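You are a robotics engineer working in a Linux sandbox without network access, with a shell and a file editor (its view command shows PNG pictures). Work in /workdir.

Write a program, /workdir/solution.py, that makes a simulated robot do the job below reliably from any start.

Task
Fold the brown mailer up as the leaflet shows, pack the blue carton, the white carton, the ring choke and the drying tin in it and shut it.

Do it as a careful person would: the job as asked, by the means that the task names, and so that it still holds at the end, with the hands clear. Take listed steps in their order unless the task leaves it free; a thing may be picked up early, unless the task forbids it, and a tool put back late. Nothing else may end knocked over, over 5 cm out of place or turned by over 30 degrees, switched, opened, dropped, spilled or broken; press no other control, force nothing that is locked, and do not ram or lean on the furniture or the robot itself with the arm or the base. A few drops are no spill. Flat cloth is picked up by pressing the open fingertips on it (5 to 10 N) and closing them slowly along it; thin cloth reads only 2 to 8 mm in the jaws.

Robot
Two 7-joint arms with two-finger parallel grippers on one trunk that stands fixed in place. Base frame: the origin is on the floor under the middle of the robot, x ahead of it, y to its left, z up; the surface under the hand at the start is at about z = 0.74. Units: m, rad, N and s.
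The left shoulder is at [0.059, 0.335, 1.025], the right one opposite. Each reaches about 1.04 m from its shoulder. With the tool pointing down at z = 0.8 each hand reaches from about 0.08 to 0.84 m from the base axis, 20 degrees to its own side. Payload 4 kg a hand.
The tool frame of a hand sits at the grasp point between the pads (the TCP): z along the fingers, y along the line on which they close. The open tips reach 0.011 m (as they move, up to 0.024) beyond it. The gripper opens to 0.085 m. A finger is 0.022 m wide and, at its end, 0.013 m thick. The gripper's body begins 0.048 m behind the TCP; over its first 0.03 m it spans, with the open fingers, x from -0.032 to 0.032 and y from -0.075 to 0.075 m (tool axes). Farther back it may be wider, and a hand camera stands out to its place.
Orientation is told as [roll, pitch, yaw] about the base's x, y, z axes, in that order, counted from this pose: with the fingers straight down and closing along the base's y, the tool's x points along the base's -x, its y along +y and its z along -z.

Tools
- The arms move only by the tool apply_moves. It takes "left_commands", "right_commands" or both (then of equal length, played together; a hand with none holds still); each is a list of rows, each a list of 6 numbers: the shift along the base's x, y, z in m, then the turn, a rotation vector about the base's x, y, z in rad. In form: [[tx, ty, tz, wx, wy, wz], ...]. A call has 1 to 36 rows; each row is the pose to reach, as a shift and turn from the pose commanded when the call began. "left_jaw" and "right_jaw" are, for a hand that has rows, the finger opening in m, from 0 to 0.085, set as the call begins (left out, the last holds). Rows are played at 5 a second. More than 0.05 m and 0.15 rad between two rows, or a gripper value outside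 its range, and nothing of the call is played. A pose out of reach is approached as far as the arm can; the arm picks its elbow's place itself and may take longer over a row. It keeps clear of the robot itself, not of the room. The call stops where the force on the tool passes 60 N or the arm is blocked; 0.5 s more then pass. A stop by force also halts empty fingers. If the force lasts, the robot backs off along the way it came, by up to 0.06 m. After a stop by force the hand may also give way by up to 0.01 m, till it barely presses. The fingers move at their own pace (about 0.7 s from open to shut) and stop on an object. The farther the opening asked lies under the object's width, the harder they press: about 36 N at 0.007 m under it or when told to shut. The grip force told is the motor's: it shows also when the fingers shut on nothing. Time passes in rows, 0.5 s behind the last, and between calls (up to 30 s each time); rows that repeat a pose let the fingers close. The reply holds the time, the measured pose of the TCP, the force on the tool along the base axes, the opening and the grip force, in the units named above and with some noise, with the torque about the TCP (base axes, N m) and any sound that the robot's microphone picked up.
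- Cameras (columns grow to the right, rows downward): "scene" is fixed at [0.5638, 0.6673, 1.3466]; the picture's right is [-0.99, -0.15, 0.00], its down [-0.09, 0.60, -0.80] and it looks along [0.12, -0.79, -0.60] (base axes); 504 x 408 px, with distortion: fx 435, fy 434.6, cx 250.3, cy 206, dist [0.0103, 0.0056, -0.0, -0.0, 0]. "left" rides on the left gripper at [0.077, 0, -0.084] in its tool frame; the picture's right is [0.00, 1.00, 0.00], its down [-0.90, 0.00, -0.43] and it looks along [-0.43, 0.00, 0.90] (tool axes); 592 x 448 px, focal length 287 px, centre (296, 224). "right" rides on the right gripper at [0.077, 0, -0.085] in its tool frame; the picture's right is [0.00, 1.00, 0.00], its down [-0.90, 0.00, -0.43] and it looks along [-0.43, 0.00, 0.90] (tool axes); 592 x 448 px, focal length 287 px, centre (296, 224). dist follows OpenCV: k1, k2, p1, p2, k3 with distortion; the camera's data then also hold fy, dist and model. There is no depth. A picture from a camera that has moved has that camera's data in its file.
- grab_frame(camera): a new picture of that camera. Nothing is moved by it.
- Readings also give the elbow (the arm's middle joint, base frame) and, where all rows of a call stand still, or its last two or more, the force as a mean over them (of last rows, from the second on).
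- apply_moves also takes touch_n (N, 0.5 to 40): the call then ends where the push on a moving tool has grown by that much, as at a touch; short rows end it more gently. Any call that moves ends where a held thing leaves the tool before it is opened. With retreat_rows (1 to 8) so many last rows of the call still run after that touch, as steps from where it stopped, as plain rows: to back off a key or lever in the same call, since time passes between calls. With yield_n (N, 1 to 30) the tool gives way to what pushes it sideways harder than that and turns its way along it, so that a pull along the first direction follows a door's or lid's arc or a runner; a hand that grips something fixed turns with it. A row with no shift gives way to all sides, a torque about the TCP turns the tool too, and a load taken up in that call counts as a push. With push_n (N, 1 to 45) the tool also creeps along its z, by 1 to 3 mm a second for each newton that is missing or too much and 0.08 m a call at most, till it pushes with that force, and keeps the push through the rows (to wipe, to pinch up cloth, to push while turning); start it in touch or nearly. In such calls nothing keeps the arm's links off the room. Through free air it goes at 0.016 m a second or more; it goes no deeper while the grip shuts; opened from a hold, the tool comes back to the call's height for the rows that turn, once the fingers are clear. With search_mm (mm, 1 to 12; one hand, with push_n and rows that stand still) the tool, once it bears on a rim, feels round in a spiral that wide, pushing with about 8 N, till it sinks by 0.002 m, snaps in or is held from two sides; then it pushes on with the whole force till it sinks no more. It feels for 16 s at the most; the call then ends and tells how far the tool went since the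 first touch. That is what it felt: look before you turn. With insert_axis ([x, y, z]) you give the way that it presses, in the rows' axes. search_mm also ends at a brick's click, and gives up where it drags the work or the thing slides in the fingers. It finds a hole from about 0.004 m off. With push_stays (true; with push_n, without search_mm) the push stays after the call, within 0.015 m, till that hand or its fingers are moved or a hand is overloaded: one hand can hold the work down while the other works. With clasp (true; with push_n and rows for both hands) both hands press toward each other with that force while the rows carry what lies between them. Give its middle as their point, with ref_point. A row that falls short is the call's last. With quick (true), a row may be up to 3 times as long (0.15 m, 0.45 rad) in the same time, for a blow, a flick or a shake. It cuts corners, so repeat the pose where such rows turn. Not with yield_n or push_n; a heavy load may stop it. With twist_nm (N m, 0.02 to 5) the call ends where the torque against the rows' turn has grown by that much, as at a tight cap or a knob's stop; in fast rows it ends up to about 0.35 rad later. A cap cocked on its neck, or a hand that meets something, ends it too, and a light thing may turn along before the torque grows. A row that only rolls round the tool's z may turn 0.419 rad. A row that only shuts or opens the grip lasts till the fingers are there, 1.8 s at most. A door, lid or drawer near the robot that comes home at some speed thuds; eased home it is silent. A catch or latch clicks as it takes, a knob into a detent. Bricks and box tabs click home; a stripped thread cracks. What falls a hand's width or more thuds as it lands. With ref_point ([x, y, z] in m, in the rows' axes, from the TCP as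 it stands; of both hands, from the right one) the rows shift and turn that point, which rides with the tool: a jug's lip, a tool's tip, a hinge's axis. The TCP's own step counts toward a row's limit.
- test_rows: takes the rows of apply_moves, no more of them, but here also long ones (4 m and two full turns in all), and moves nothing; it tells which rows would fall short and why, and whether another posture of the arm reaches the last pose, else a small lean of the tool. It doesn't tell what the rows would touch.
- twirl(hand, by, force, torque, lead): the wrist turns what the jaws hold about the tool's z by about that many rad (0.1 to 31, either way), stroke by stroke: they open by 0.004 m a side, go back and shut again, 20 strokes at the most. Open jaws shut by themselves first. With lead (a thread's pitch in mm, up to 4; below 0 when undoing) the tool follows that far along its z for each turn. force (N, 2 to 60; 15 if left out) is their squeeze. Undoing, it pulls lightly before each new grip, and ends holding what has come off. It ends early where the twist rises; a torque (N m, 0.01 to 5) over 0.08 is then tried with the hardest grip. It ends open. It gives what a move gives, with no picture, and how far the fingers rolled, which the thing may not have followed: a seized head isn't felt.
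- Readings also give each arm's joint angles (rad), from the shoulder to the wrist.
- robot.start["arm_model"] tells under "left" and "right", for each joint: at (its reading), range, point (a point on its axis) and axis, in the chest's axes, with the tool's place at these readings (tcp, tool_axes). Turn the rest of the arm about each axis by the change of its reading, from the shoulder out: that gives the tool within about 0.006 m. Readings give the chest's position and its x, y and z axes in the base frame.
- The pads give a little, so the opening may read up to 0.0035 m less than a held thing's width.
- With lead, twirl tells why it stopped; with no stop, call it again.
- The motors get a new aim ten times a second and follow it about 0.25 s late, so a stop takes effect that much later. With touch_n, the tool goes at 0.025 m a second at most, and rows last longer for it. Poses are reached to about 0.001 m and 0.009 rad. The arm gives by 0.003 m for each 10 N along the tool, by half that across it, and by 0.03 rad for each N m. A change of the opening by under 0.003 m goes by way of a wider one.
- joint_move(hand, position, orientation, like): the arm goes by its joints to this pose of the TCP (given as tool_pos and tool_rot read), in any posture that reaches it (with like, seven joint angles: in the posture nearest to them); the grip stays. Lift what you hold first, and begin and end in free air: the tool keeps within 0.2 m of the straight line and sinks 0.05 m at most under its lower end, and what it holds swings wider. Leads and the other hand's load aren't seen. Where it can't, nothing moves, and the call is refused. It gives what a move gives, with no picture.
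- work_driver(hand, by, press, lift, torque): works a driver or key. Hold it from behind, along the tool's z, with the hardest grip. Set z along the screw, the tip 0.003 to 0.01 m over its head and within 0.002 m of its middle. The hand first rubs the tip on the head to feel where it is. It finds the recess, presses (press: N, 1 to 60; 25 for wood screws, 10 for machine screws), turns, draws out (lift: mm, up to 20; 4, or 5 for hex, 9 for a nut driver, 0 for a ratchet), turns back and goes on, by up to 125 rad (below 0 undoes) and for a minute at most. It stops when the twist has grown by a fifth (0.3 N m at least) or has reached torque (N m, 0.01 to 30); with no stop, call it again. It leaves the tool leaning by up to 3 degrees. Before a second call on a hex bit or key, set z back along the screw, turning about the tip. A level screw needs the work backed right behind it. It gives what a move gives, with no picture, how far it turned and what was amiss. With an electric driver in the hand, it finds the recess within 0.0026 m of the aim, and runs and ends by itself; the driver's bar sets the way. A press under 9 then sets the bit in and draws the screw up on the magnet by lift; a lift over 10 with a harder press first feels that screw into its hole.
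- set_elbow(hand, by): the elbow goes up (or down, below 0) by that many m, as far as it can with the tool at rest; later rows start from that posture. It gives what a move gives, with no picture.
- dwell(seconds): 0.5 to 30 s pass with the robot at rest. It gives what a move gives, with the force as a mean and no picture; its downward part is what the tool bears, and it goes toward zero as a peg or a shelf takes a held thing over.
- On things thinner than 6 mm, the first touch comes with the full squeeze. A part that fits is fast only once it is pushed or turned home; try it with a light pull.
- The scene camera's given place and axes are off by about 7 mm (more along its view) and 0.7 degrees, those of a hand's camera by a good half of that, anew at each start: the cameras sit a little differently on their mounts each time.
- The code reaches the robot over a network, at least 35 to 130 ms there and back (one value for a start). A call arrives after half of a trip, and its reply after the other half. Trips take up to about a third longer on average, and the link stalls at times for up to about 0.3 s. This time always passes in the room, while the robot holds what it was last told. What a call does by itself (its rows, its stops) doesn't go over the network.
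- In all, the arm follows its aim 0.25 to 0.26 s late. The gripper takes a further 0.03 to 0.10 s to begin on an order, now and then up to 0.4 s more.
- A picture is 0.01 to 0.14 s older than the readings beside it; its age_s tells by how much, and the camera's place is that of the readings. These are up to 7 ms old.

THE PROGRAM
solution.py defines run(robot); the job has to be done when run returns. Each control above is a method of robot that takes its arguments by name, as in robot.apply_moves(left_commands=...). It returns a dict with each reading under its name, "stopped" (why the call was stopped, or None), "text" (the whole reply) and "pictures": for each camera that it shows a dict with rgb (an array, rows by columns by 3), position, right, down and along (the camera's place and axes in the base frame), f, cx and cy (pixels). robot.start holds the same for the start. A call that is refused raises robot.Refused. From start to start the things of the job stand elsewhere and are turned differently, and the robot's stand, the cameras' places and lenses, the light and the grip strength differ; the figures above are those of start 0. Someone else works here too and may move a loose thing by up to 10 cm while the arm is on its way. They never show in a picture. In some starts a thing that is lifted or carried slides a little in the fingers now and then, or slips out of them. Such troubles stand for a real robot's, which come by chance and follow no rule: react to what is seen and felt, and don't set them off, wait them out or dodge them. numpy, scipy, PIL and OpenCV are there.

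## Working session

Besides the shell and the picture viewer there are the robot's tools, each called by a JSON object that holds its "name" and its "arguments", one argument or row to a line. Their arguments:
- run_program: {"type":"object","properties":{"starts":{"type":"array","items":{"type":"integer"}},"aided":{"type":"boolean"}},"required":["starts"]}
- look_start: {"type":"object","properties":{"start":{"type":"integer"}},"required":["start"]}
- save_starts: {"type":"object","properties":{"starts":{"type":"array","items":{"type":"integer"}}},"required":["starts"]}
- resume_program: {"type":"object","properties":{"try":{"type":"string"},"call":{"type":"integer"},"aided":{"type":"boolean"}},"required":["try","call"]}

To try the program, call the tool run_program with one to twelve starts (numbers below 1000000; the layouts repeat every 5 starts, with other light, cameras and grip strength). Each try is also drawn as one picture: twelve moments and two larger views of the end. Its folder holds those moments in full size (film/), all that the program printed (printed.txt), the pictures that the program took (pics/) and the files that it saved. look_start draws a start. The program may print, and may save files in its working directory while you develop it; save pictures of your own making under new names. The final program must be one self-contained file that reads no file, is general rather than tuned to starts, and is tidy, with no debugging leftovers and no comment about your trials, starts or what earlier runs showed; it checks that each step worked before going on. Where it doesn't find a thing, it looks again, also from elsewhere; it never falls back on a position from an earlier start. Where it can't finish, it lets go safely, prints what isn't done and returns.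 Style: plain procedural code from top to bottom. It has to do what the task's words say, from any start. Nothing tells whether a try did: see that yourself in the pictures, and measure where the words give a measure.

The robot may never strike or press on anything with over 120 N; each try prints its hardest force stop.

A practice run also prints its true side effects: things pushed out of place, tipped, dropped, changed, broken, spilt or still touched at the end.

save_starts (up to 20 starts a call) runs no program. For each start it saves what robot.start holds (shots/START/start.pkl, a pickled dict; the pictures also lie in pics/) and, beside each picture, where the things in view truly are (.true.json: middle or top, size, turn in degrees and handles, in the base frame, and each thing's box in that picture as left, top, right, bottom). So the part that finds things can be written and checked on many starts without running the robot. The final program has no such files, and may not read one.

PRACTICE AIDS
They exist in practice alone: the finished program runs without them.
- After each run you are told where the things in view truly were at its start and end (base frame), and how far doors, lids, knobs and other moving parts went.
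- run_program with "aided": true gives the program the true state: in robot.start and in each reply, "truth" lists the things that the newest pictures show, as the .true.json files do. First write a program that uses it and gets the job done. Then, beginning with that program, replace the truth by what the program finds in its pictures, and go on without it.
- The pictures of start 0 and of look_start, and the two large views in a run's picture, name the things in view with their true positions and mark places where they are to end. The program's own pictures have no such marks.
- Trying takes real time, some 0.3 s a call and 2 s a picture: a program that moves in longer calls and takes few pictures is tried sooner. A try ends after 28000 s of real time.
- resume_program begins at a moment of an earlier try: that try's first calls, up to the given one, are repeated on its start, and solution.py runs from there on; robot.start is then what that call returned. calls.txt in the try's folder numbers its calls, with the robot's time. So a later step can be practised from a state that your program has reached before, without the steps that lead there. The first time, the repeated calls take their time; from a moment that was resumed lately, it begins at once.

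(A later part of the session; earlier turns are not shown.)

```bash
cd /workdir; cat dev/log.sh; cat dev/x10.py; ls runs/044_start29; cat runs/044_start29/printed.txt | tail -30
```

```text
#!/bin/bash
# log.sh runs/DIR [grep pattern] [width]
f=$(find $1 -name log.txt | head -1); [ -z "$f" ] && f=$1/printed.txt
sed 's/ *$//' $f | grep -v '^ *\.$' | sed 's/; the commanded pose is now the measured one//; s/apply_moves stopped in //; s/np.float64//g' | grep -E "${2:-.}" | cut -c1-${3:-210}

import json as _json
NAMES = {'front wall': 'FW', 'back wall': 'BW', 'lid': 'L', 'tuck': 'TF'}
for _h in ('left', 'right'):
    for _p, _s in (('front ear', 'FE'), ('back ear', 'BE'), ('outer wall', 'OW'), ('wall top', 'WT'), ('inner wall', 'IW'), ('wing', 'LW')): NAMES[f'{_h} {_p}'] = _h[0].upper() + _s
RECORD = []; STEPS = []; FRESH = {}; LASTP = {}
_take_view = take_view
def take_view(side):
    v = _take_view(side); FRESH.update(TR)
    RECORD.append(dict(call=STATE['robot'].n, side=side, truth=dict(TR), known={str(k): float(x) for k, x in KNOWN.items()}, places={k: list(map(float, p)) for k, p in PLACES.items()}, packed={k: list(map(float, p)) for k, p in PACKED.items()}, mat={k: list(map(float, p)) for k, p in STATE['mat'].items()}))
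    if 'DRY' not in globals(): _json.dump(RECORD, open('record.json', 'w'))
    return v
_look = look_at_mailer
def look_at_mailer(expected):
    FRESH.clear(); V = _look(expected); t = FRESH.get('brown mailer')
    e = np.round([KNOWN['x'] - t['centre'][0] * 1000, KNOWN['y'] - t['centre'][1] * 1000, KNOWN['yaw'] - t['yaw'] - 90], 1) if t else ''
    print(f"LOOK [{STATE['robot'].n}] {STATE['reply']['time']:.0f}s q={misfit(V, KNOWN):.2f} ({KNOWN['x']:.0f},{KNOWN['y']:.0f},{KNOWN['yaw']:.1f}) {e}", ' '.join(f"{s}={KNOWN[n]:.0f}" + (f"({FRESH[s]['now']:.0f})" if s in FRESH else '') for n, s in NAMES.items() if n in expected or (n in ('front wall', 'back wall') and KNOWN[n]) or (s in FRESH and abs(FRESH[s]['now'] - KNOWN[n]) > 9)))
    STATE['B'] = mailer_frame()
    return V
_spot = spot_item
def spot_item(view, name):
    match, place = _spot(view, name)
    if match > 0.55:
        t = FRESH.get(name); e = np.round([place[0] - t['centre'][0] * 1000, place[1] - t['centre'][1] * 1000, ((place[2] - t['yaw'] + 90) % 180 - 90) * ('carton' in name)], 1) if t else ''
        print(f"  see [{STATE['robot'].n}] {name} {match:.2f} {np.round(place).astype(int).tolist()} {e}", *([f"tilt {t['tilt']} z {t['foot_top_z']}"] if t and (t['tilt'] or t['foot_top_z'][0] > 0.745) else []))
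    return match, place
_survey = survey
def survey():
    _survey(); print('SURVEY', {k: round(float(KNOWN[k]), 1) for k in ('x', 'y', 'yaw', 'table', 'edge')})
_do = do_step
def do_step(action, arguments, creases, again):
    STEPS.append(dict(call=STATE['robot'].n, name=action.__name__, args=list(arguments), again=again, state=repr(({k: float(x) for k, x in KNOWN.items()}, {k: tuple(map(float, p)) for k, p in PLACES.items()}, {k: tuple(map(float, p)) for k, p in PACKED.items()}, {k: list(map(float, p)) for k, p in STATE['mat'].items()}, STATE['locked']))))
    if 'DRY' not in globals(): _json.dump(STEPS, open('steps.json', 'w'))
    print(f"STEP [{STATE['robot'].n}] {action.__name__} {arguments} {again}"); _do(action, arguments, creases, again)
calls.txt
film
film.png
log.txt
pics
printed.txt
record.json
solution.py
steps.json
Trying to pack the blue carton: the blue carton is not in the box.
Trying to pack the white carton: the white carton slipped out of the fingers.
Trying to pack the white carton: the white carton is not in the box.
Trying to shut the lid: the lid stands at 27 degrees.
Trying to shut the lid: the mailer cannot be made out.
Trying to shut the lid: the mailer cannot be made out.
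Trying to shut the lid: the mailer cannot be made out.
Trying to shut the lid: the mailer cannot be made out.
Not done: shut the lid.
```

```bash
cd /workdir; cat src/30_seeing.py src/60_pack.py
```

```text
# ------------------------------------------------------------------ seeing

SURVEY_POSTURE = [-0.49, 0.29, -0.84, 1.58, 0.35, 1.08, 2.72]
WATCH_POSTURE = [-0.53, 0.73, -0.48, 1.51, -0.42, 1.11, 1.93]
MOUNT_ERRORS = {'right': 3, 'down': 3, 'along': 6, 'pitch': 0.4, 'pan': 0.4, 'roll': 0.4}


def take_view(side):
    """A picture of a hand's camera, as warmth (red against blue) and light, both relative to the mat."""
    picture = order('grab_frame', camera=HAND[side])['pictures'][HAND[side]]
    pose = shift(*1000 * np.array(picture['position']))
    pose[:3, :3] = np.column_stack([picture['right'], picture['down'], picture['along']])
    colour = np.log(cv2.GaussianBlur(np.float32(picture['rgb']), (0, 0), 0.7) + 4)
    view = {'side': side, 'pose': pose, 'f': picture['f'], 'centre': np.array([picture['cx'], picture['cy']]) - 0.5}
    warmth, light = colour[..., 0] - colour[..., 2], colour.mean(axis=2)
    if side not in STATE['mat']:
        grid = [(x, side * y, KNOWN['table']) for x in range(510, 800, 10) for y in range(150, 500, 10)]
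        on_table = sampled(np.dstack([warmth, light]), project(view, np.array(grid)))
        on_table = on_table[on_table[:, 1] > np.nanpercentile(on_table[:, 1], 80) - 0.5]
        STATE['mat'][side] = np.median(on_table[on_table[:, 0] < np.percentile(on_table[:, 0], 15) + 0.1], axis=0)
    view['warmth'], view['light'] = warmth - STATE['mat'][side][0], light - STATE['mat'][side][1]
    view['card'] = card_mask(view)
    return view


def camera_pose(view, known=KNOWN):
    right, down, along, pitch, pan, roll = (known[view['side'], name] for name in MOUNT_ERRORS)
    return view['pose'] @ shift(right, down, along) @ turn('x', pitch) @ turn('y', pan) @ turn('z', roll)


def project(view, points, known=KNOWN):
    local = carried(np.linalg.inv(camera_pose(view, known)), points)
    return view['centre'] + view['f'] * local[:, :2] / np.maximum(local[:, 2:], 20)


def sampled(image, pixels):
    """The image's values at the pixels; NaN outside it."""
    pixels = np.float32(pixels)[None]
    return cv2.remap(np.float32(image), pixels[..., 0], pixels[..., 1], cv2.INTER_NEAREST, borderValue=(np.nan,) * 4)[0]


def silhouette(view, solids, known=KNOWN):
    """The part of the picture that these convex solids cover."""
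    image = np.zeros(view['light'].shape, np.uint8)
    pixels = np.int32(np.round(16 * project(view, np.vstack(solids), known)))
    for corners in np.split(pixels, np.cumsum([len(solid) for solid in solids])[:-1]):
        cv2.fillConvexPoly(image, cv2.convexHull(corners), 1, shift=4)
    return image


def fit_solids(views, masks, solids_of, guess, spread, scales):
    """Adjust the numbers named in spread till the solids cover, in each view, what its mask shows.

    A mask is 1 on the thing, 0 beside it and NaN where something may hide it.  spread tells how
    far each number may be from the guess; scales are the sizes of blur, from coarse to fine.
    """
    def errors(values):
        known = {**guess, **dict(zip(spread, values))}
        solids = solids_of(known)
        return [np.nan_to_num(silhouette(view, solids, known) - mask) for view, mask in zip(views, masks)]

    def blurred(values, scale):
        small = [cv2.resize(e, None, fx=1 / scale, fy=1 / scale, interpolation=cv2.INTER_AREA) for e in errors(values)]
        return np.concatenate([cv2.GaussianBlur(image, (0, 0), 1).ravel() for image in small])

    start, width = np.array([guess[name] for name in spread], float), np.array(list(spread.values()), float)
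    values = start.copy()
    for scale in scales:
        error = blurred(values, scale)
        probes = np.minimum(width / 2, scale / 2)
        slope = np.column_stack([blurred(values + probe, scale) - blurred(values - probe, scale) for probe in np.diag(probes)]) / (2 * probes)
        weighted = slope.T * (4 / (1 + (error / 0.3) ** 2))
        values -= np.linalg.solve(weighted @ slope + np.diag(width ** -2), weighted @ error + (values - start) / width ** 2)
    return {**guess, **dict(zip(spread, values))}


def card_mask(view):
    mask = np.clip((view['warmth'] - 0.2) / 0.25, 0, 1)
    fingers = view['light'] < -1
    fingers[:250] &= view['warmth'][:250] < 0.4
    mask[cv2.dilate(cv2.morphologyEx(np.uint8(fingers), cv2.MORPH_OPEN, np.ones((5, 5))), np.ones((11, 11))) > 0] = np.nan
    return mask


def watch_pose(side):
    """From here a hand's camera sees the whole mailer, and the hand is clear of it."""
    return mailer_frame() @ tips((10, side * 240, 175), side, out=40, spin=90)


def survey_pose(side):
    """From here a hand's camera sees its half of the table."""
    return flat_pose(545, side * 270, 0) @ tips((0, 0, 310), side, back=18)


def far_pose(side):
    """From here a hand's camera looks down on the far part of the table."""
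    return flat_pose(730, side * 280, 0) @ tips((0, 0, 210), side, back=25, spin=180)


def views_from(pose_of, posture=None, jaw=None):
    """A view from each hand at pose_of(side), with the arms' joints near this posture."""
    why = move({side: [pose_of(side)] for side in HAND}, jaws=jaw and dict.fromkeys(HAND, jaw), rest=2)
    for side in HAND:
        if posture and (why or np.abs(reading(side, 'joint angles') - posture).max() > 0.35):
            take_posture(side, pose_of(side), posture)
            wait(0.5)
    return [take_view(side) for side in HAND]


def misfit(views, known):
    """Which part of the pixels along the mailer's outline, as known, disagrees with the views."""
    errors = []
    for view in views:
        model = silhouette(view, mailer_panels(known), known)
        outline = cv2.morphologyEx(model, cv2.MORPH_GRADIENT, np.ones((17, 17))) > 0
        errors += [np.abs(model - view['card'])[outline & np.isfinite(view['card'])]]
    errors = np.concatenate(errors)
    return errors.mean() if len(errors) > 2000 else 1


def wrong_pixels(views, known):
    return sum(np.nansum(np.abs(silhouette(view, mailer_panels(known), known) - view['card'])) for view in views)


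def fit_mailer(views, guess, spread, scales=(16, 16, 8, 8, 4, 4, 2, 2)):
    masks = [view['card'] for view in views]
    return fit_solids(views, masks, mailer_panels, guess, {'x': 40, 'y': 40, 'yaw': 20, **spread}, scales)


def search_mailer(views):
    """Find the mailer in these views, starting from one rough guess after another; tell whether it was found."""
    for x, y, yaw in [(0, 0, 0), (0, 0, 30), (0, 0, -30), (90, 0, 0), (0, 90, 0), (0, -90, 0), (0, 0, 60), (0, 0, -60)]:
        guess = {**KNOWN, 'x': KNOWN['x'] + x, 'y': KNOWN['y'] + y, 'yaw': KNOWN['yaw'] + yaw}
        found = fit_mailer(views, guess, {'x': 100, 'y': 100, 'yaw': 40}, (48, 48, 48, 32, 32, 32, 16, 16, 8, 8, 4))
        if misfit(views, found) < 0.3 and 470 < found['x'] < 800 and abs(found['y']) < 250:
            KNOWN.update(found)
            return True
    return False


def measure_mailer(views, expected):
    """Fit the mailer to the views.  A crease that was just folded may stand at any angle up to the expected one."""
    spread = {name: 8 if name in expected or name.endswith(('front wall', 'back wall')) else 3
              for name in CREASES if name in expected or (KNOWN[name] and name not in STATE['locked'])}
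    known = fit_mailer(views, {**KNOWN, **expected}, {}, (16, 8, 4))
    for _ in range(2):
        for name in expected:
            angles = [known[name], *range(0, int(expected[name]) + 1, 10)]
            costs = [wrong_pixels(views, {**known, name: angle}) + 300 * (angle != known[name]) for angle in angles]
            known[name] = angles[np.argmin(costs)]
        known = fit_mailer(views, known, spread)
    return known


def look_at_mailer(expected):
    """Measure where the mailer lies and how its creases stand; look from higher up if it is not where it was."""
    for _ in range(3):
        views = views_from(watch_pose, WATCH_POSTURE)
        known = measure_mailer(views, expected)
        if misfit(views, known) < 0.2:
            KNOWN.update(known)
            return views
        KNOWN.update({name: known[name] for name in expected})
        search_mailer(views_from(survey_pose, SURVEY_POSTURE))
    raise Trouble('the mailer cannot be made out')


def find_edge(views):
    """Where the mat ends toward the robot: there the warmth of the room gives way to that of the mat."""
    xs = np.arange(400, 560, 0.5)
    edges = []
    for view in views:
        lines = np.array([sampled(view['warmth'], project(view, [(x, view['side'] * y, KNOWN['table']) for x in xs])) for y in range(60, 400, 6)])
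        profile = np.ma.median(np.ma.masked_where(~(lines < 0.4), lines), axis=0).filled(np.nan)
        edges.append(xs[4 + np.nan_to_num(profile[:-8] - profile[8:]).argmax()])
    return np.median(edges) - 2
# ----------------------------------------------------------------- packing

# Where in the box (u, v) each item is set down, and how far the hand leans back there to keep off the lid.
BERTHS = {'blue carton': (4, -25, 12), 'white carton': (4, 25, 12), 'ring choke': (-18, 0, 8), 'drying tin': (28, 0, 22)}
ANY_LEAN = 0, 15, -15, -30, -45         # below 0 the camera is on the upper side of the hand
# What the card and the hands sweep over while the mailer is folded: from u, to u, and half the width.
CARD_ZONES = (-127, 125, 160), (-70, 70, 232), (125, 295, 146)
HAND_ZONES = (-130, 60, 290), (60, 120, 240), (120, 240, 190)


def obstacles_around(name, place):
    """Points of the mailer and of the other items that stand up near this place."""
    solids = mailer_panels(KNOWN) + [item_corners(other, at) for other, at in {**PLACES, **PACKED}.items() if other != name]
    points = np.vstack([(part * solid[:, None] + (1 - part) * solid).reshape(-1, 3) for solid in solids for part in np.arange(0, 0.55, 0.1)])
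    points = points[(points[:, 2] > KNOWN['table'] + 5) & (np.linalg.norm(points[:, :2] - place[:2], axis=1) < 250)]
    return np.vstack([np.unique(points // 4, axis=0) * 4 + 2, (0, 0, 0)])


def clearance(pose, opening, obstacles):
    """About how near the hand in this pose comes to the obstacles."""
    tip = finger_length(opening)
    root = tip - np.interp(opening, (0, 45, 85), (25, 34, 44))
    parts = np.array([((-11, opening / 2, root), (11, opening / 2 + 14, tip)),
                      ((-20, 0, -80), (20, np.interp(opening, (0, 45, 85), (41, 61, 80)), root)),
                      ((-58, 0, -165), (95, 46, -78)), ((-42, 0, -330), (42, 42, -165))])
    points = carried(np.linalg.inv(pose), obstacles)[:, None]
    points[..., 1] = abs(points[..., 1])
    return np.linalg.norm(np.maximum(np.maximum(parts[:, 0] - points, points - parts[:, 1]), 0), axis=2).min()


def in_reach(side, pose):
    wrist = carried(pose, (0, 0, -311)) - (59, side * 335, 1025)
    return max(np.linalg.norm(wrist), np.linalg.norm(wrist + (0, 0, 120))) < 715 and -15 < spin_of(side, pose) < 314


def choose_grip(name, place, leans, lengthwise=False):
    """The handiest way to take an item: the side, the tool's pose in the item's frame and the width; or None."""
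    length, width, _ = SIZES[name]
    turns = [(angle, width) for angle in range(0, 360, 15 if length == width else 180)]
    turns += [(90, length), (270, length)] if lengthwise and length != width else []
    obstacles = obstacles_around(name, place)
    options = []
    for side, (angle, span), lean in itertools.product(HAND, turns, leans):
        grip = turn('z', angle) @ tips((0, 0, 8), side, back=lean, opening=span)
        pose = item_frame(place) @ grip
        if side * place[1] > -80 and in_reach(side, pose):
            room = min(clearance(pose, span + 16, obstacles), 12)
            if room > 1:
                cost = abs(spin_of(side, pose) - 20) / 10 + abs(lean) - 3 * room - side * place[1] / 10
                options.append((cost, side, grip, span))
    return min(options, key=lambda option: option[0])[1:] if options else None


def holds(side, width):
    return -7.5 < gap(side) - width < 4.5


def pick(name, leans, lengthwise=False):
    """Look at an item from close by and take it; return what choose_grip does."""
    choice = choose_grip(name, PLACES[name], leans, lengthwise)
    if not choice:
        raise Trouble(f'no hand can get at the {name}')
    side, grip, width = choice
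    x, y, yaw = PLACES[name]
    hover = item_frame(PLACES[name]) @ grip @ shift(0, 0, -105)
    go(side, *route(side, hover, 125), hover, jaw=85, rest=2)
    if sight_items([take_view(side)], [name]) or math.dist((x, y), PLACES[name][:2]) > 25:
        raise Trouble(f'the {name} is not where it was')
    turned = (PLACES[name][2] - yaw + 90) % 180 - 90 if 'carton' in name else 0
    PLACES[name] = *PLACES[name][:2], yaw + turned
    pose = item_frame(PLACES[name]) @ grip
    go(side, pose @ shift(0, 0, -40), jaw=width + 16, rest=1)
    if move({side: [pose]}, step=5, rest=1, touch_n=8):
        raise Trouble(f'a finger met something on its way to the {name}')
    go(side, pose, jaw=width - 10, rest=3)
    note('picked ' + name, side)
    if not holds(side, width):
        raise Trouble(f'the fingers missed the {name}')
    return choice


def deliver(name, side, width, goal):
    """Carry the held item low over the table and set it down; if it does not get there, bring it back."""
    origin = STATE['aim'][side]
    for target in goal, origin:
        why = move({side: route(side, target, 43)}, step=25)
        if not holds(side, width):
            raise Trouble(f'the {name} slipped out of the fingers')
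        if not why:
            move({side: [shift(0, 0, -4) @ target]}, step=4, touch_n=6)
            if (measured(side) - target)[2, 3] < 28:
                break
    note('down', side)
    held = holds(side, width)
    set_jaw(side, width + 6)
    rise(side, 90)
    if target is origin or not held:
        raise Trouble(f'the {name} did not get to its place')


def work_frame():
    return flat_pose(KNOWN['edge'] - OVERHANG_U, 0, 0)


def in_the_way(name, place):
    """Whether an item lies where the card or the hands are going to pass."""
    goal = mailer_frame() if KNOWN['front wall'] > 20 else work_frame()
    zones = [(between(mailer_frame(), goal, part), zone) for part in (0, 0.5, 1) for zone in CARD_ZONES]
    for frame, (low, high, half) in zones + [(goal, zone) for zone in HAND_ZONES]:
        u, v, _ = carried(np.linalg.inv(frame), item_corners(name, place)).T
        if ((low < u) & (u < high) & (abs(v) < half)).any():
            return True
    return False


def can_be_packed(name, place):
    return choose_grip(name, place, [BERTHS[name][2]]) is not None


def free_place(name, side, grip, width):
    """The nearest place out of the way where this hand can put the item and from where it can be packed."""
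    x, y, yaw = PLACES[name]
    spots = [(KNOWN['edge'] + a, side * b) for a in range(60, 280, 20) for b in range(220, 440, 20)]
    spin = spin_of(side, STATE['aim'][side])
    yaws = [yaw + side * twist for twist in (0, 30, -30, 60, -60, 90, -90) if -15 < spin + twist < 314]
    if 'carton' in name:        # best turned as it is going to lie in the box
        yaws.sort(key=lambda angle: abs(sin(angle - side * 25)))
    for spot in sorted(spots, key=lambda spot: math.dist(spot, (x, y))):
        if all(math.dist(spot, place[:2]) > 95 for other, place in PLACES.items() if other != name):
            for place in [(*spot, angle) for angle in yaws]:
                near = [(spot[0] + a, spot[1] + b, place[2]) for a in (-12, 12) for b in (-12, 12)]
                pose = item_frame(place) @ grip
                if (in_reach(side, pose) and not any(in_the_way(name, at) for at in near)
                        and clearance(pose, width + 6, obstacles_around(name, place)) > 8
                        and can_be_packed(name, (spot[0] + 20, *place[1:]))):
                    return place
    return x, y, yaw


def put_aside(name):
    side, grip, width = pick(name, ANY_LEAN, lengthwise=True)
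    place = free_place(name, side, grip, width)
    deliver(name, side, width, item_frame(place) @ grip)
    PLACES[name] = place


def clear_space():
    for name in list(PLACES):
        if in_the_way(name, PLACES[name]):
            put_aside(name)


def put_in_box(name):
    if not can_be_packed(name, PLACES[name]):
        put_aside(name)
    u, v, lean = BERTHS[name]
    side, _, width = pick(name, [lean])
    berth = mailer_frame() @ shift(u, v, 3)
    deliver(name, side, width, berth @ tips((0, 0, 8), side, back=lean, opening=width))
    PLACES[name] = *berth[:2, 3], KNOWN['yaw']
    if v:
        push_aside(name, side)
    return side


def push_aside(name, side):
    """Push a carton toward its side wall with a fingertip; that leaves the middle for the round items."""
    def finger(v, z):
        return box @ tips((min(u + 3, 15), toward * v, z), side, back=12)

    box, toward = mailer_frame(), np.sign(BERTHS[name][1])
    u, v, _ = carried(np.linalg.inv(box), item_corners(name, PLACES[name])).T
    u, start = u.mean(), (toward * v).min() - 21
    go(side, finger(start, 90), finger(start, 40), jaw=0, rest=1)
    if move({side: [finger(start, 9)]}, step=5, touch_n=8):
        raise Trouble(f'a finger met something beside the {name}')
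    move({side: [finger(26, 9)]}, step=6, rest=1)
    note('pushed', side)
    go(side, finger(20, 12), finger(10, 90))
    PLACES[name] = *carried(box, (u, toward * 56, 0))[:2], PLACES[name][2]


def pack_item(name):
    """Put an item in the box and see that it leaves room for the lid's flaps and for the other items."""
    side, toward = 1 if PLACES[name][1] > KNOWN['y'] else -1, np.sign(BERTHS[name][1])
    for last in False, False, True:
        if not in_box(PLACES[name]):
            side = put_in_box(name)
        view = view_into_box(side)
        sight_items([view], [name], 0.6)
        if misfit([view], KNOWN) > 0.3 or not in_box(PLACES[name]):
            raise Trouble(f'the {name} is not in the box')
        u, v, _ = carried(np.linalg.inv(mailer_frame()), item_corners(name, PLACES[name])).T
        blocks_middle = toward and (toward * v).min() < 28
        if last or not (blocks_middle or u.min() < -50 or abs(v).max() > 84):
            break
        if choose_grip(name, PLACES[name], ANY_LEAN, lengthwise=True):
            put_aside(name)
        elif blocks_middle and (toward * v).min() > -25:
            go(side, *route(side, above_box(side), 110))
            push_aside(name, side)
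    PACKED[name] = PLACES.pop(name)
```

```bash
cd /workdir; dev/log.sh runs/044_start29 . 230 | awk '/pack_item/{f=1} f' | head -120
```

```text
STEP [214] pack_item ['blue carton'] 0
  see [216] blue carton 0.95 [657, -328, 94] [ 0.1 -0.5  0.5]
[219] 504s picked blue carton | r [110, -319, 7] F[-0.3, -0.6, -0.4] w36.0 e-0.33 | LBE=89.5 LFE=89.5 LIW=85.7 LOW=89.5 LWT=93.5 RBE=89.5 ROW=89.5 RWT=93.4 M[551, -7, 741] y-1 t0
   !221 row 21 (right hand): the force on the tool changed by as much as was asked; the commanded pose now lies on the row's li
[221] 515s down | r [5, -24, 10] F[-0.9, -0.4, 1.7] w36.0 e-0.23 | BW=87.3 FW=88.0 LIW=85.7 LWT=93.5 RBE=89.5 RFE=89.5 RIW=85.9 ROW=89.5 RWT=93.4 M[551, -7, 741] y-1 t0
[226] 523s pushed | r [7, -27, 9] F[0.2, 0.1, -0.7] w0.0 e-0.23 | BW=87.3 FW=88.0 LIW=85.7 LOW=89.5 LWT=93.5 RBE=89.5 RFE=89.5 RIW=85.9 ROW=89.5 RWT=93.4 M[551, -31, 741] y0 t0
  see [230] blue carton 0.98 [557, -67, 2] [ 1.  -0.7 -0.3]
Trying to pack the blue carton: the blue carton is not in the box.
STEP [230] pack_item ['blue carton'] 1
LOOK [237] 538s q=0.06 (551,-31,0.0) [0.1 0.1 0. ] FW=88 BW=88
  see [237] blue carton 0.94 [556, -66, 3] [ 0.  -0.1  0.6]
  see [237] blue carton 0.94 [556, -64, 1] [ 0.4  1.6 -1. ]
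  see [240] blue carton 0.92 [557, -65, 2] [ 0.7  1.5 -0.3]
  see [240] white carton 0.96 [666, 295, 95] [ 0.9  0.7 -0.3]
  see [240] ring choke 0.86 [596, 333, 29] [ 0.7  0.5 -0. ]
  see [240] drying tin 0.83 [755, -322, 60] [ 1.5 -1.   0. ]
  see [244] blue carton 0.98 [556, -67, 2] [ 0.3 -0.8  0.2]
[248] 565s pushed | r [9, -26, 10] F[-0.5, 0.7, 0.4] w0.0 e-0.22 | BW=87.3 FW=88.0 LIW=85.7 LWT=93.5 RBE=89.5 RFE=89.5 RIW=85.9 ROW=89.5 RWT=93.4 M[551, -32, 741] y0 t0
  see [252] blue carton 0.99 [559, -89, 5] [ 1. -1. -0.]
LOOK [255] 574s q=0.06 (551,-32,-0.1) [ 0.3 -0.1 -0.1] FW=88 BW=89
STEP [255] pack_item ['white carton'] 0
  see [257] white carton 0.97 [665, 296, 96] [-0.5  1.7  0.6]
[260] 586s picked white carton | l [113, 328, 9] F[-0.6, -0.1, 1.9] w36.1 e0.27 | LBE=89.5 LIW=85.7 LOW=89.5 LWT=93.5 RBE=89.5 RIW=85.9 ROW=89.5 RWT=93.4 M[551, -32, 741] y0 t0
   !261 row 17 (left hand): the held thing left the tool
Trying to pack the white carton: the white carton slipped out of the fingers.
STEP [262] pack_item ['white carton'] 1
LOOK [269] 605s q=0.07 (551,-32,-0.1) [ 0.2 -0.  -0.1] FW=88 BW=89
  see [272] white carton 0.94 [588, 252, 27] [ 1.7 -0.3  0.2]
  see [272] ring choke 0.86 [596, 333, 9] [ 0.7  0.1 -0. ]
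  see [272] drying tin 0.86 [756, -322, 71] [ 2.3 -0.8  0. ]
  see [275] white carton 0.96 [587, 253, 27] [ 1.4  1.1 -0.5]
[278] 626s picked white carton | l [35, 285, 9] F[-0.2, -0.3, -0.1] w36.0 e0.30 | LBE=89.5 LFE=89.5 LIW=85.7 LOW=89.5 LWT=93.5 RBE=89.5 ROW=89.5 RWT=93.4 M[551, -32, 741] y0 t0
   !280 row 21 (left hand): the force on the tool changed by as much as was asked; the commanded pose now lies on the row's lin
[280] 634s down | l [4, 24, 12] F[0.1, 0.0, 0.4] w36.0 e0.19 | BW=87.3 FW=88.0 LBE=89.5 LFE=89.5 LIW=85.7 LOW=89.5 LWT=93.5 RIW=85.9 RWT=93.4 M[551, -32, 741] y0 t0
[285] 643s pushed | l [7, 27, 9] F[0.3, 0.0, 0.0] w0.0 e0.19 | BW=87.3 FW=88.0 LBE=89.5 LFE=89.5 LIW=85.7 LOW=89.5 LWT=93.5 RIW=85.9 RWT=93.4 M[551, -23, 741] y0 t0
  see [289] white carton 0.90 [558, 31, 7] [6.2 3.9 0.8]
Trying to pack the white carton: the white carton is not in the box.
STEP [289] pack_item ['white carton'] 2
LOOK [296] 656s q=0.06 (551,-24,-0.3) [ 0.  -0.6 -0.3] FW=88 BW=89
  see [296] white carton 0.78 [551, 22, 16] [-0.7 -4.9  9.7]
  see [296] white carton 0.71 [550, 36, 18] [-1.5  9.5 11.8]
  see [299] white carton 0.80 [554, 22, 5] [ 1.7 -4.9 -0.8]
  see [299] white carton 0.77 [554, 36, 1] [ 2.3  8.7 -5.3]
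  see [299] ring choke 0.86 [595, 334, 16] [ 0.4  0.8 -0. ]
  see [299] drying tin 0.84 [756, -322, 64] [ 1.6 -0.6  0. ]
  see [303] white carton 0.91 [558, 29, 6] [6.4 2.3 0.4]
LOOK [306] 681s q=0.06 (551,-24,-0.1) [ 0.5 -0.6 -0.1] FW=88 BW=89
STEP [306] pack_item ['ring choke'] 0
  see [308] ring choke 0.95 [594, 333, 45] [-0.6  0.1 -0. ]
[311] 694s picked ring choke | l [42, 356, 8] F[-0.6, 0.1, 0.0] w37.6 e0.39 | LBE=89.5 LOW=89.5 LWT=93.5 RBE=89.5 RIW=85.9 ROW=89.5 RWT=93.4 M[551, -23, 741] y0 t0
   !313 row 21 (left hand): the force on the tool changed by as much as was asked; the commanded pose now lies on the row's lin
[313] 703s down | l [-17, -1, 11] F[0.1, 0.8, 0.7] w36.4 e0.17 | BW=87.3 FW=88.0 LFE=89.5 LIW=85.8 LOW=89.5 LWT=93.5 RBE=89.5 RIW=85.9 ROW=89.5 RWT=93.4 M[551, -23, 741] y0 t0
  see [318] ring choke 0.97 [535, -23, 31] [ 0.9  0.5 -0. ]
LOOK [321] 713s q=0.07 (551,-23,-0.2) [ 0.1 -0.3 -0.2] FW=88 BW=89
STEP [321] pack_item ['drying tin'] 0
  see [323] drying tin 0.93 [755, -322, 56] [ 0.7 -1.2 -0. ]
[326] 725s picked drying tin | r [204, -298, 8] F[0.0, -0.7, 0.2] w33.9 e-0.33 | LBE=89.5 LFE=89.5 LIW=85.8 LOW=89.5 LWT=93.5 RBE=89.5 M[551, -23, 741] y0 t0
   !328 row 21 (right hand): the force on the tool changed by as much as was asked; the commanded pose now lies on the row's li
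[328] 735s down | r [28, 1, 11] F[0.7, -1.0, 0.3] w33.9 e-0.15 | BW=87.3 FW=88.0 LBE=89.5 LIW=85.8 LOW=89.5 LWT=93.5 RBE=89.5 RIW=85.9 ROW=89.5 M[551, -23, 741] y0 t0
  see [333] drying tin 0.90 [580, -23, 84] [ 0.9 -1.   0. ]
LOOK [336] 745s q=0.07 (551,-23,-0.1) [ 0.2 -0.3 -0.1] FW=88 BW=89
STEP [336] fold_wing [-1] 0
[341] 756s pinched | l [62, -39, 166] F[0.1, 0.4, 4.0] w2.9 e0.20 | BW=87.3 L=2.5 LWT=93.5 RBE=89.5 RIW=85.9 ROW=89.5 RWT=93.4 M[551, -23, 741] y0 t0
[343] 763s wing 90 | r [26, -94, 129] F[1.2, -2.0, 0.3] w0.0 e-0.45 | l [61, -40, 166] F[0.3, -0.4, 4.8] w3.2 e0.20 | BW=87.3 L=1.9 RBE=89.5 RFE=89.5 RIW=85.9 RLW=87.8 ROW=89.5 RWT=93.4 M[549, -24, 741] y-1 t0
[344] 766s wing 152 | r [33, -63, 129] F[-1.7, -0.9, 0.7] w0.0 e-0.43 | l [62, -39, 166] F[-0.2, 1.0, 4.4] w3.2 e0.20 | BW=87.3 RBE=89.5 RFE=89.5 RIW=85.9 RLW=149.5 ROW=89.5 RWT=93.4 M[549, -23, 742] y-1 t0
LOOK [352] 780s q=0.06 (549,-22,-0.4) [ 0.3  0.6 -0.4] FW=88 BW=89 RLW=86(86)
STEP [352] fold_wing [1] 0
[357] 791s pinched | r [62, 38, 166] F[-0.9, 0.0, 2.6] w2.5 e-0.22 | BW=87.3 L=2.3 LBE=89.5 LIW=85.8 LOW=89.5 LWT=93.5 RLW=85.9 RWT=93.3 M[549, -23, 741] y0 t0
[359] 798s wing 90 | l [26, 92, 130] F[0.6, 1.6, 0.9] w0.1 e0.44 | r [62, 38, 166] F[-0.1, -0.9, 3.5] w3.3 e-0.22 | BW=87.3 L=1.7 LBE=89.5 LFE=89.5 LIW=85.8 LLW=87.5 LOW=89.5 LWT=93.5 RLW=85.8 M[548, -24, 741] y0 t0
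[360] 800s wing 152 | l [33, 62, 129] F[-0.6, 1.2, -0.4] w0.1 e0.43 | r [62, 38, 166] F[-0.3, -0.7, 4.4] w3.3 e-0.22 | BW=87.3 L=1.6 LBE=89.5 LFE=89.5 LIW=85.8 LLW=148.8 LOW=89.5 LWT=93.5 RLW=85.8 M[548, -24, 742] y0 t0
LOOK [368] 815s q=0.06 (547,-23,-0.0) [-0.7  0.6 -0. ] FW=88 BW=88 LLW=86(85)
STEP [368] shut_lid () 0
[372] 828s holding | l [-10, 102, 58] F[-5.1, 2.0, 18.3] w0.1 e0.24 | BW=87.3 FW=87.9 LBE=90.0 LFE=90.0 LIW=85.8 LLW=85.4 LOW=90.4 LWT=93.5 M[548, -24, 741] y0 t0
[376] 840s tuck | r [51, -2, 172] F[-0.7, -1.8, 2.0] w2.8 e0.08 | l [-8, 102, 58] F[-1.6, 0.2, 16.8] w0.1 e0.24 | FW=87.8 L=3.3 LBE=89.7 LFE=90.0 LIW=85.8 LLW=85.4 LOW=90.2 LWT=93.5 RLW=85.8 TF=104.1 M[549, -25, 742] y-1 t0
[379] 844s tuck free | BW=87.2 FW=87.8 LBE=90.0 LFE=90.0 LIW=85.8 LLW=85.4 LOW=90.4 LWT=93.4 TF=53.2 M[550, -24, 741] y0 t0
[382] 852s pushed | r [-53, -12, 139] F[-4.4, -4.9, 9.9] w78.6 e-0.17 | l [-7, 102, 57] F[-1.5, 1.4, 15.5] w0.1 e0.24 | FW=87.8 L=38.4 LBE=89.7 LFE=90.0 LIW=85.6 LLW=87.4 LOW=90.1 LWT=94.2 RLW=86.3 TF=44.5 M[530, -26, 741] y-11 t0
[383] 854s cradled | r [-41, -12, 139] F[-3.3, -4.4, 11.0] w65.8 e-0.17 | l [-6, 104, 57] F[0.6, 1.2, 14.5] w0.1 e0.24 | L=40.4 LBE=90.0 LFE=90.0 LIW=85.6 LLW=87.6 LOW=90.4 LWT=93.7 RLW=85.9 RWT=92.6 TF=56.4 M[536, -25, 741] y-9 t
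[384] 855s tuck 80 | r [-37, -12, 129] F[-9.0, -7.5, 17.2] w62.4 e-0.17 | l [-6, 104, 57] F[1.2, 1.8, 14.5] w0.1 e0.24 | FW=87.8 L=43.3 LBE=90.0 LFE=90.0 LIW=85.6 LLW=87.9 LOW=90.4 LWT=93.7 RLW=86.0 TF=75.3 M[536, -25, 741] y-9 t0
[385] 858s tuck 117 | r [-21, -10, 118] F[-18.7, -8.3, 27.3] w63.0 e-0.16 | l [-2, 108, 56] F[7.0, 4.5, 11.8] w0.1 e0.24 | FW=87.8 L=54.1 LBE=90.0 LFE=90.0 LIW=87.4 LLW=88.7 LOW=90.4 LWT=91.9 RLW=87.7 TF=58.2 M[565, -21, 741] y0 t
[386] 860s lid 60 | r [-28, -10, 98] F[-17.2, -5.6, 15.9] w63.2 e-0.14 | l [-1, 108, 56] F[6.7, 4.7, 12.4] w0.1 e0.24 | FW=87.8 L=65.1 LBE=90.0 LFE=90.0 LIW=88.1 LLW=88.8 LOW=90.4 LWT=91.2 RLW=88.0 TF=56.4 M[568, -21, 741] y1 t0
[387] 861s lid 68 | r [-32, -10, 84] F[-14.2, -4.2, 13.7] w62.8 e-0.10 | l [-1, 108, 56] F[8.0, 4.6, 11.9] w0.1 e0.24 | FW=87.8 L=72.1 LBE=90.0 LFE=90.0 LIW=88.1 LLW=88.9 LOW=90.4 LWT=91.2 RLW=88.2 TF=57.1 M[568, -21, 741] y1 t0
[388] 864s let go | r [-43, -14, 74] F[-6.3, -5.2, 2.2] w49.1 e-0.16 | l [-2, 107, 56] F[3.7, 5.4, 12.9] w0.1 e0.24 | FW=87.8 L=89.1 LBE=90.0 LFE=90.1 LIW=88.2 LLW=89.0 LOW=90.4 LWT=91.1 RFE=89.5 TF=-6.6 M[579, -20, 741] y5 t0
[389] 866s shut | r [-44, -14, 61] F[-8.4, -7.2, 11.9] w49.7 e-0.16 | l [-2, 107, 56] F[5.5, 4.9, 13.2] w0.1 e0.24 | FW=87.7 L=95.6 LBE=90.0 LFE=90.1 LIW=88.2 LLW=89.0 LOW=90.4 LWT=91.1 RFE=89.5 TF=-12.5 M[579, -20, 741] y5 t0
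   !391 row 2 (right hand): the held thing left the tool
[392] 873s off | FW=87.7 L=69.7 LBE=89.8 LFE=90.0 LIW=88.3 LLW=88.8 LOW=90.3 LWT=90.9 RLW=88.2 TF=5.9 M[578, -25, 741] y4 t0
LOOK [396] 880s q=0.15 (578,-26,4.8) [-0.4  0.2  0.8] FW=83 BW=85 L=27 TF=89
Trying to shut the lid: the lid stands at 27 degrees.
STEP [396] shut_lid () 1
LOOK [403] 892s q=0.06 (578,-25,4.6) [-0.5  0.9  0.6] FW=89 BW=86 L=63 TF=11
[408] 907s holding | l [-10, 102, 57] F[-2.9, 1.9, 16.1] w0.1 e0.23 | BW=84.7 FW=87.7 L=63.5 LBE=90.0 LFE=90.0 LIW=88.4 LLW=88.8 LOW=90.4 LWT=90.9 TF=6.1 M[578, -26, 741] y4 t0
[411] 914s pushed | r [-52, -10, 133] F[-0.1, 0.5, 0.4] w74.8 e-0.18 | l [-9, 102, 57] F[-2.8, 1.9, 14.8] w0.1 e0.23 | FW=87.7 L=62.8 LBE=90.0 LFE=90.0 LIW=88.4 LLW=88.8 LOW=90.4 LWT=90.9 RLW=88.0 TF=6.1 M[578, -26, 741] y4 t0
[412] 916s cradled | r [-44, -11, 132] F[-5.0, -4.3, 3.9] w50.0 e-0.18 | l [-6, 103, 57] F[1.6, 2.3, 13.7] w0.1 e0.23 | FW=87.7 L=57.7 LBE=90.0 LFE=90.0 LIW=88.4 LLW=88.8 LOW=90.4 LWT=90.9 RLW=87.8 TF=20.8 M[585, -25, 741] y7 t0
[413] 917s tuck 80 | r [-38, -12, 119] F[-5.5, -4.8, 3.5] w50.4 e-0.18 | l [-4, 104, 57] F[3.7, 3.1, 12.7] w0.1 e0.23 | FW=87.6 L=60.8 LBE=90.0 LFE=90.0 LIW=88.5 LLW=88.8 LOW=90.4 LWT=90.8 RLW=87.9 TF=33.8 M[594, -22, 741] y10 t0
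[414] 920s tuck 117 | r [-16, -15, 102] F[-8.0, -9.6, 4.1] w50.0 e-0.18 | l [-3, 107, 56] F[4.5, 4.6, 12.0] w0.1 e0.24 | FW=87.6 L=72.5 LBE=90.0 LFE=90.0 LIW=88.8 LLW=88.9 LOW=90.4 LWT=90.4 RLW=88.2 TF=12.6 M[623, -10, 741] y21 t0
   !415 row 6 (right hand): the held thing left the tool
[416] 923s lid 60 | r [-21, -14, 86] F[-3.6, -4.8, 2.4] w48.5 e-0.16 | l [-3, 106, 57] F[2.9, 5.2, 16.9] w0.1 e0.24 | FW=87.6 L=78.5 LBE=90.0 LFE=90.0 LIW=88.9 LLW=88.9 LOW=90.4 LWT=90.4 RLW=88.4 TF=14.8 M[624, -10, 741] y22 t0
[417] 924s lid 68 | r [-23, -11, 76] F[0.0, -0.5, 0.7] w47.9 e-0.13 | l [-3, 106, 57] F[2.6, 5.6, 16.6] w0.1 e0.24 | FW=87.6 L=81.9 LBE=90.0 LFE=90.0 LIW=88.9 LLW=89.0 LOW=90.4 LWT=90.4 RLW=88.5 TF=16.9 M[624, -10, 741] y22 t0
[418] 927s let go | r [-36, -11, 75] F[-0.3, -0.5, 1.4] w47.9 e-0.18 | l [-3, 106, 57] F[2.9, 5.2, 17.2] w0.1 e0.24 | FW=87.6 L=88.3 LBE=90.0 LFE=90.0 LIW=88.9 LLW=89.0 LOW=90.4 LWT=90.4 RWT=92.5 TF=16.8 M[624, -10, 741] y22 t0
[419] 929s shut | r [-35, -11, 61] F[1.4, -2.3, 10.3] w48.8 e-0.18 | l [-3, 106, 57] F[2.0, 4.7, 18.1] w0.1 e0.24 | FW=87.4 L=94.2 LBE=90.0 LFE=90.0 LIW=88.9 LLW=89.0 LOW=90.4 LWT=90.4 RWT=92.5 TF=3.7 M[624, -10, 741] y22 t0
[421] 936s off | FW=87.4 L=71.3 LBE=90.0 LFE=90.0 LIW=88.9 LLW=88.9 LOW=90.4 LWT=90.4 RLW=88.2 TF=8.8 M[624, -10, 741] y22 t0
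Trying to shut the lid: the mailer cannot be made out.
STEP [440] shut_lid () 2
Trying to shut the lid: the mailer cannot be made out.
STEP [458] shut_lid () 3
Trying to shut the lid: the mailer cannot be made out.
STEP [476] shut_lid () 4
Trying to shut the lid: the mailer cannot be made out.
Not done: shut the lid.
```

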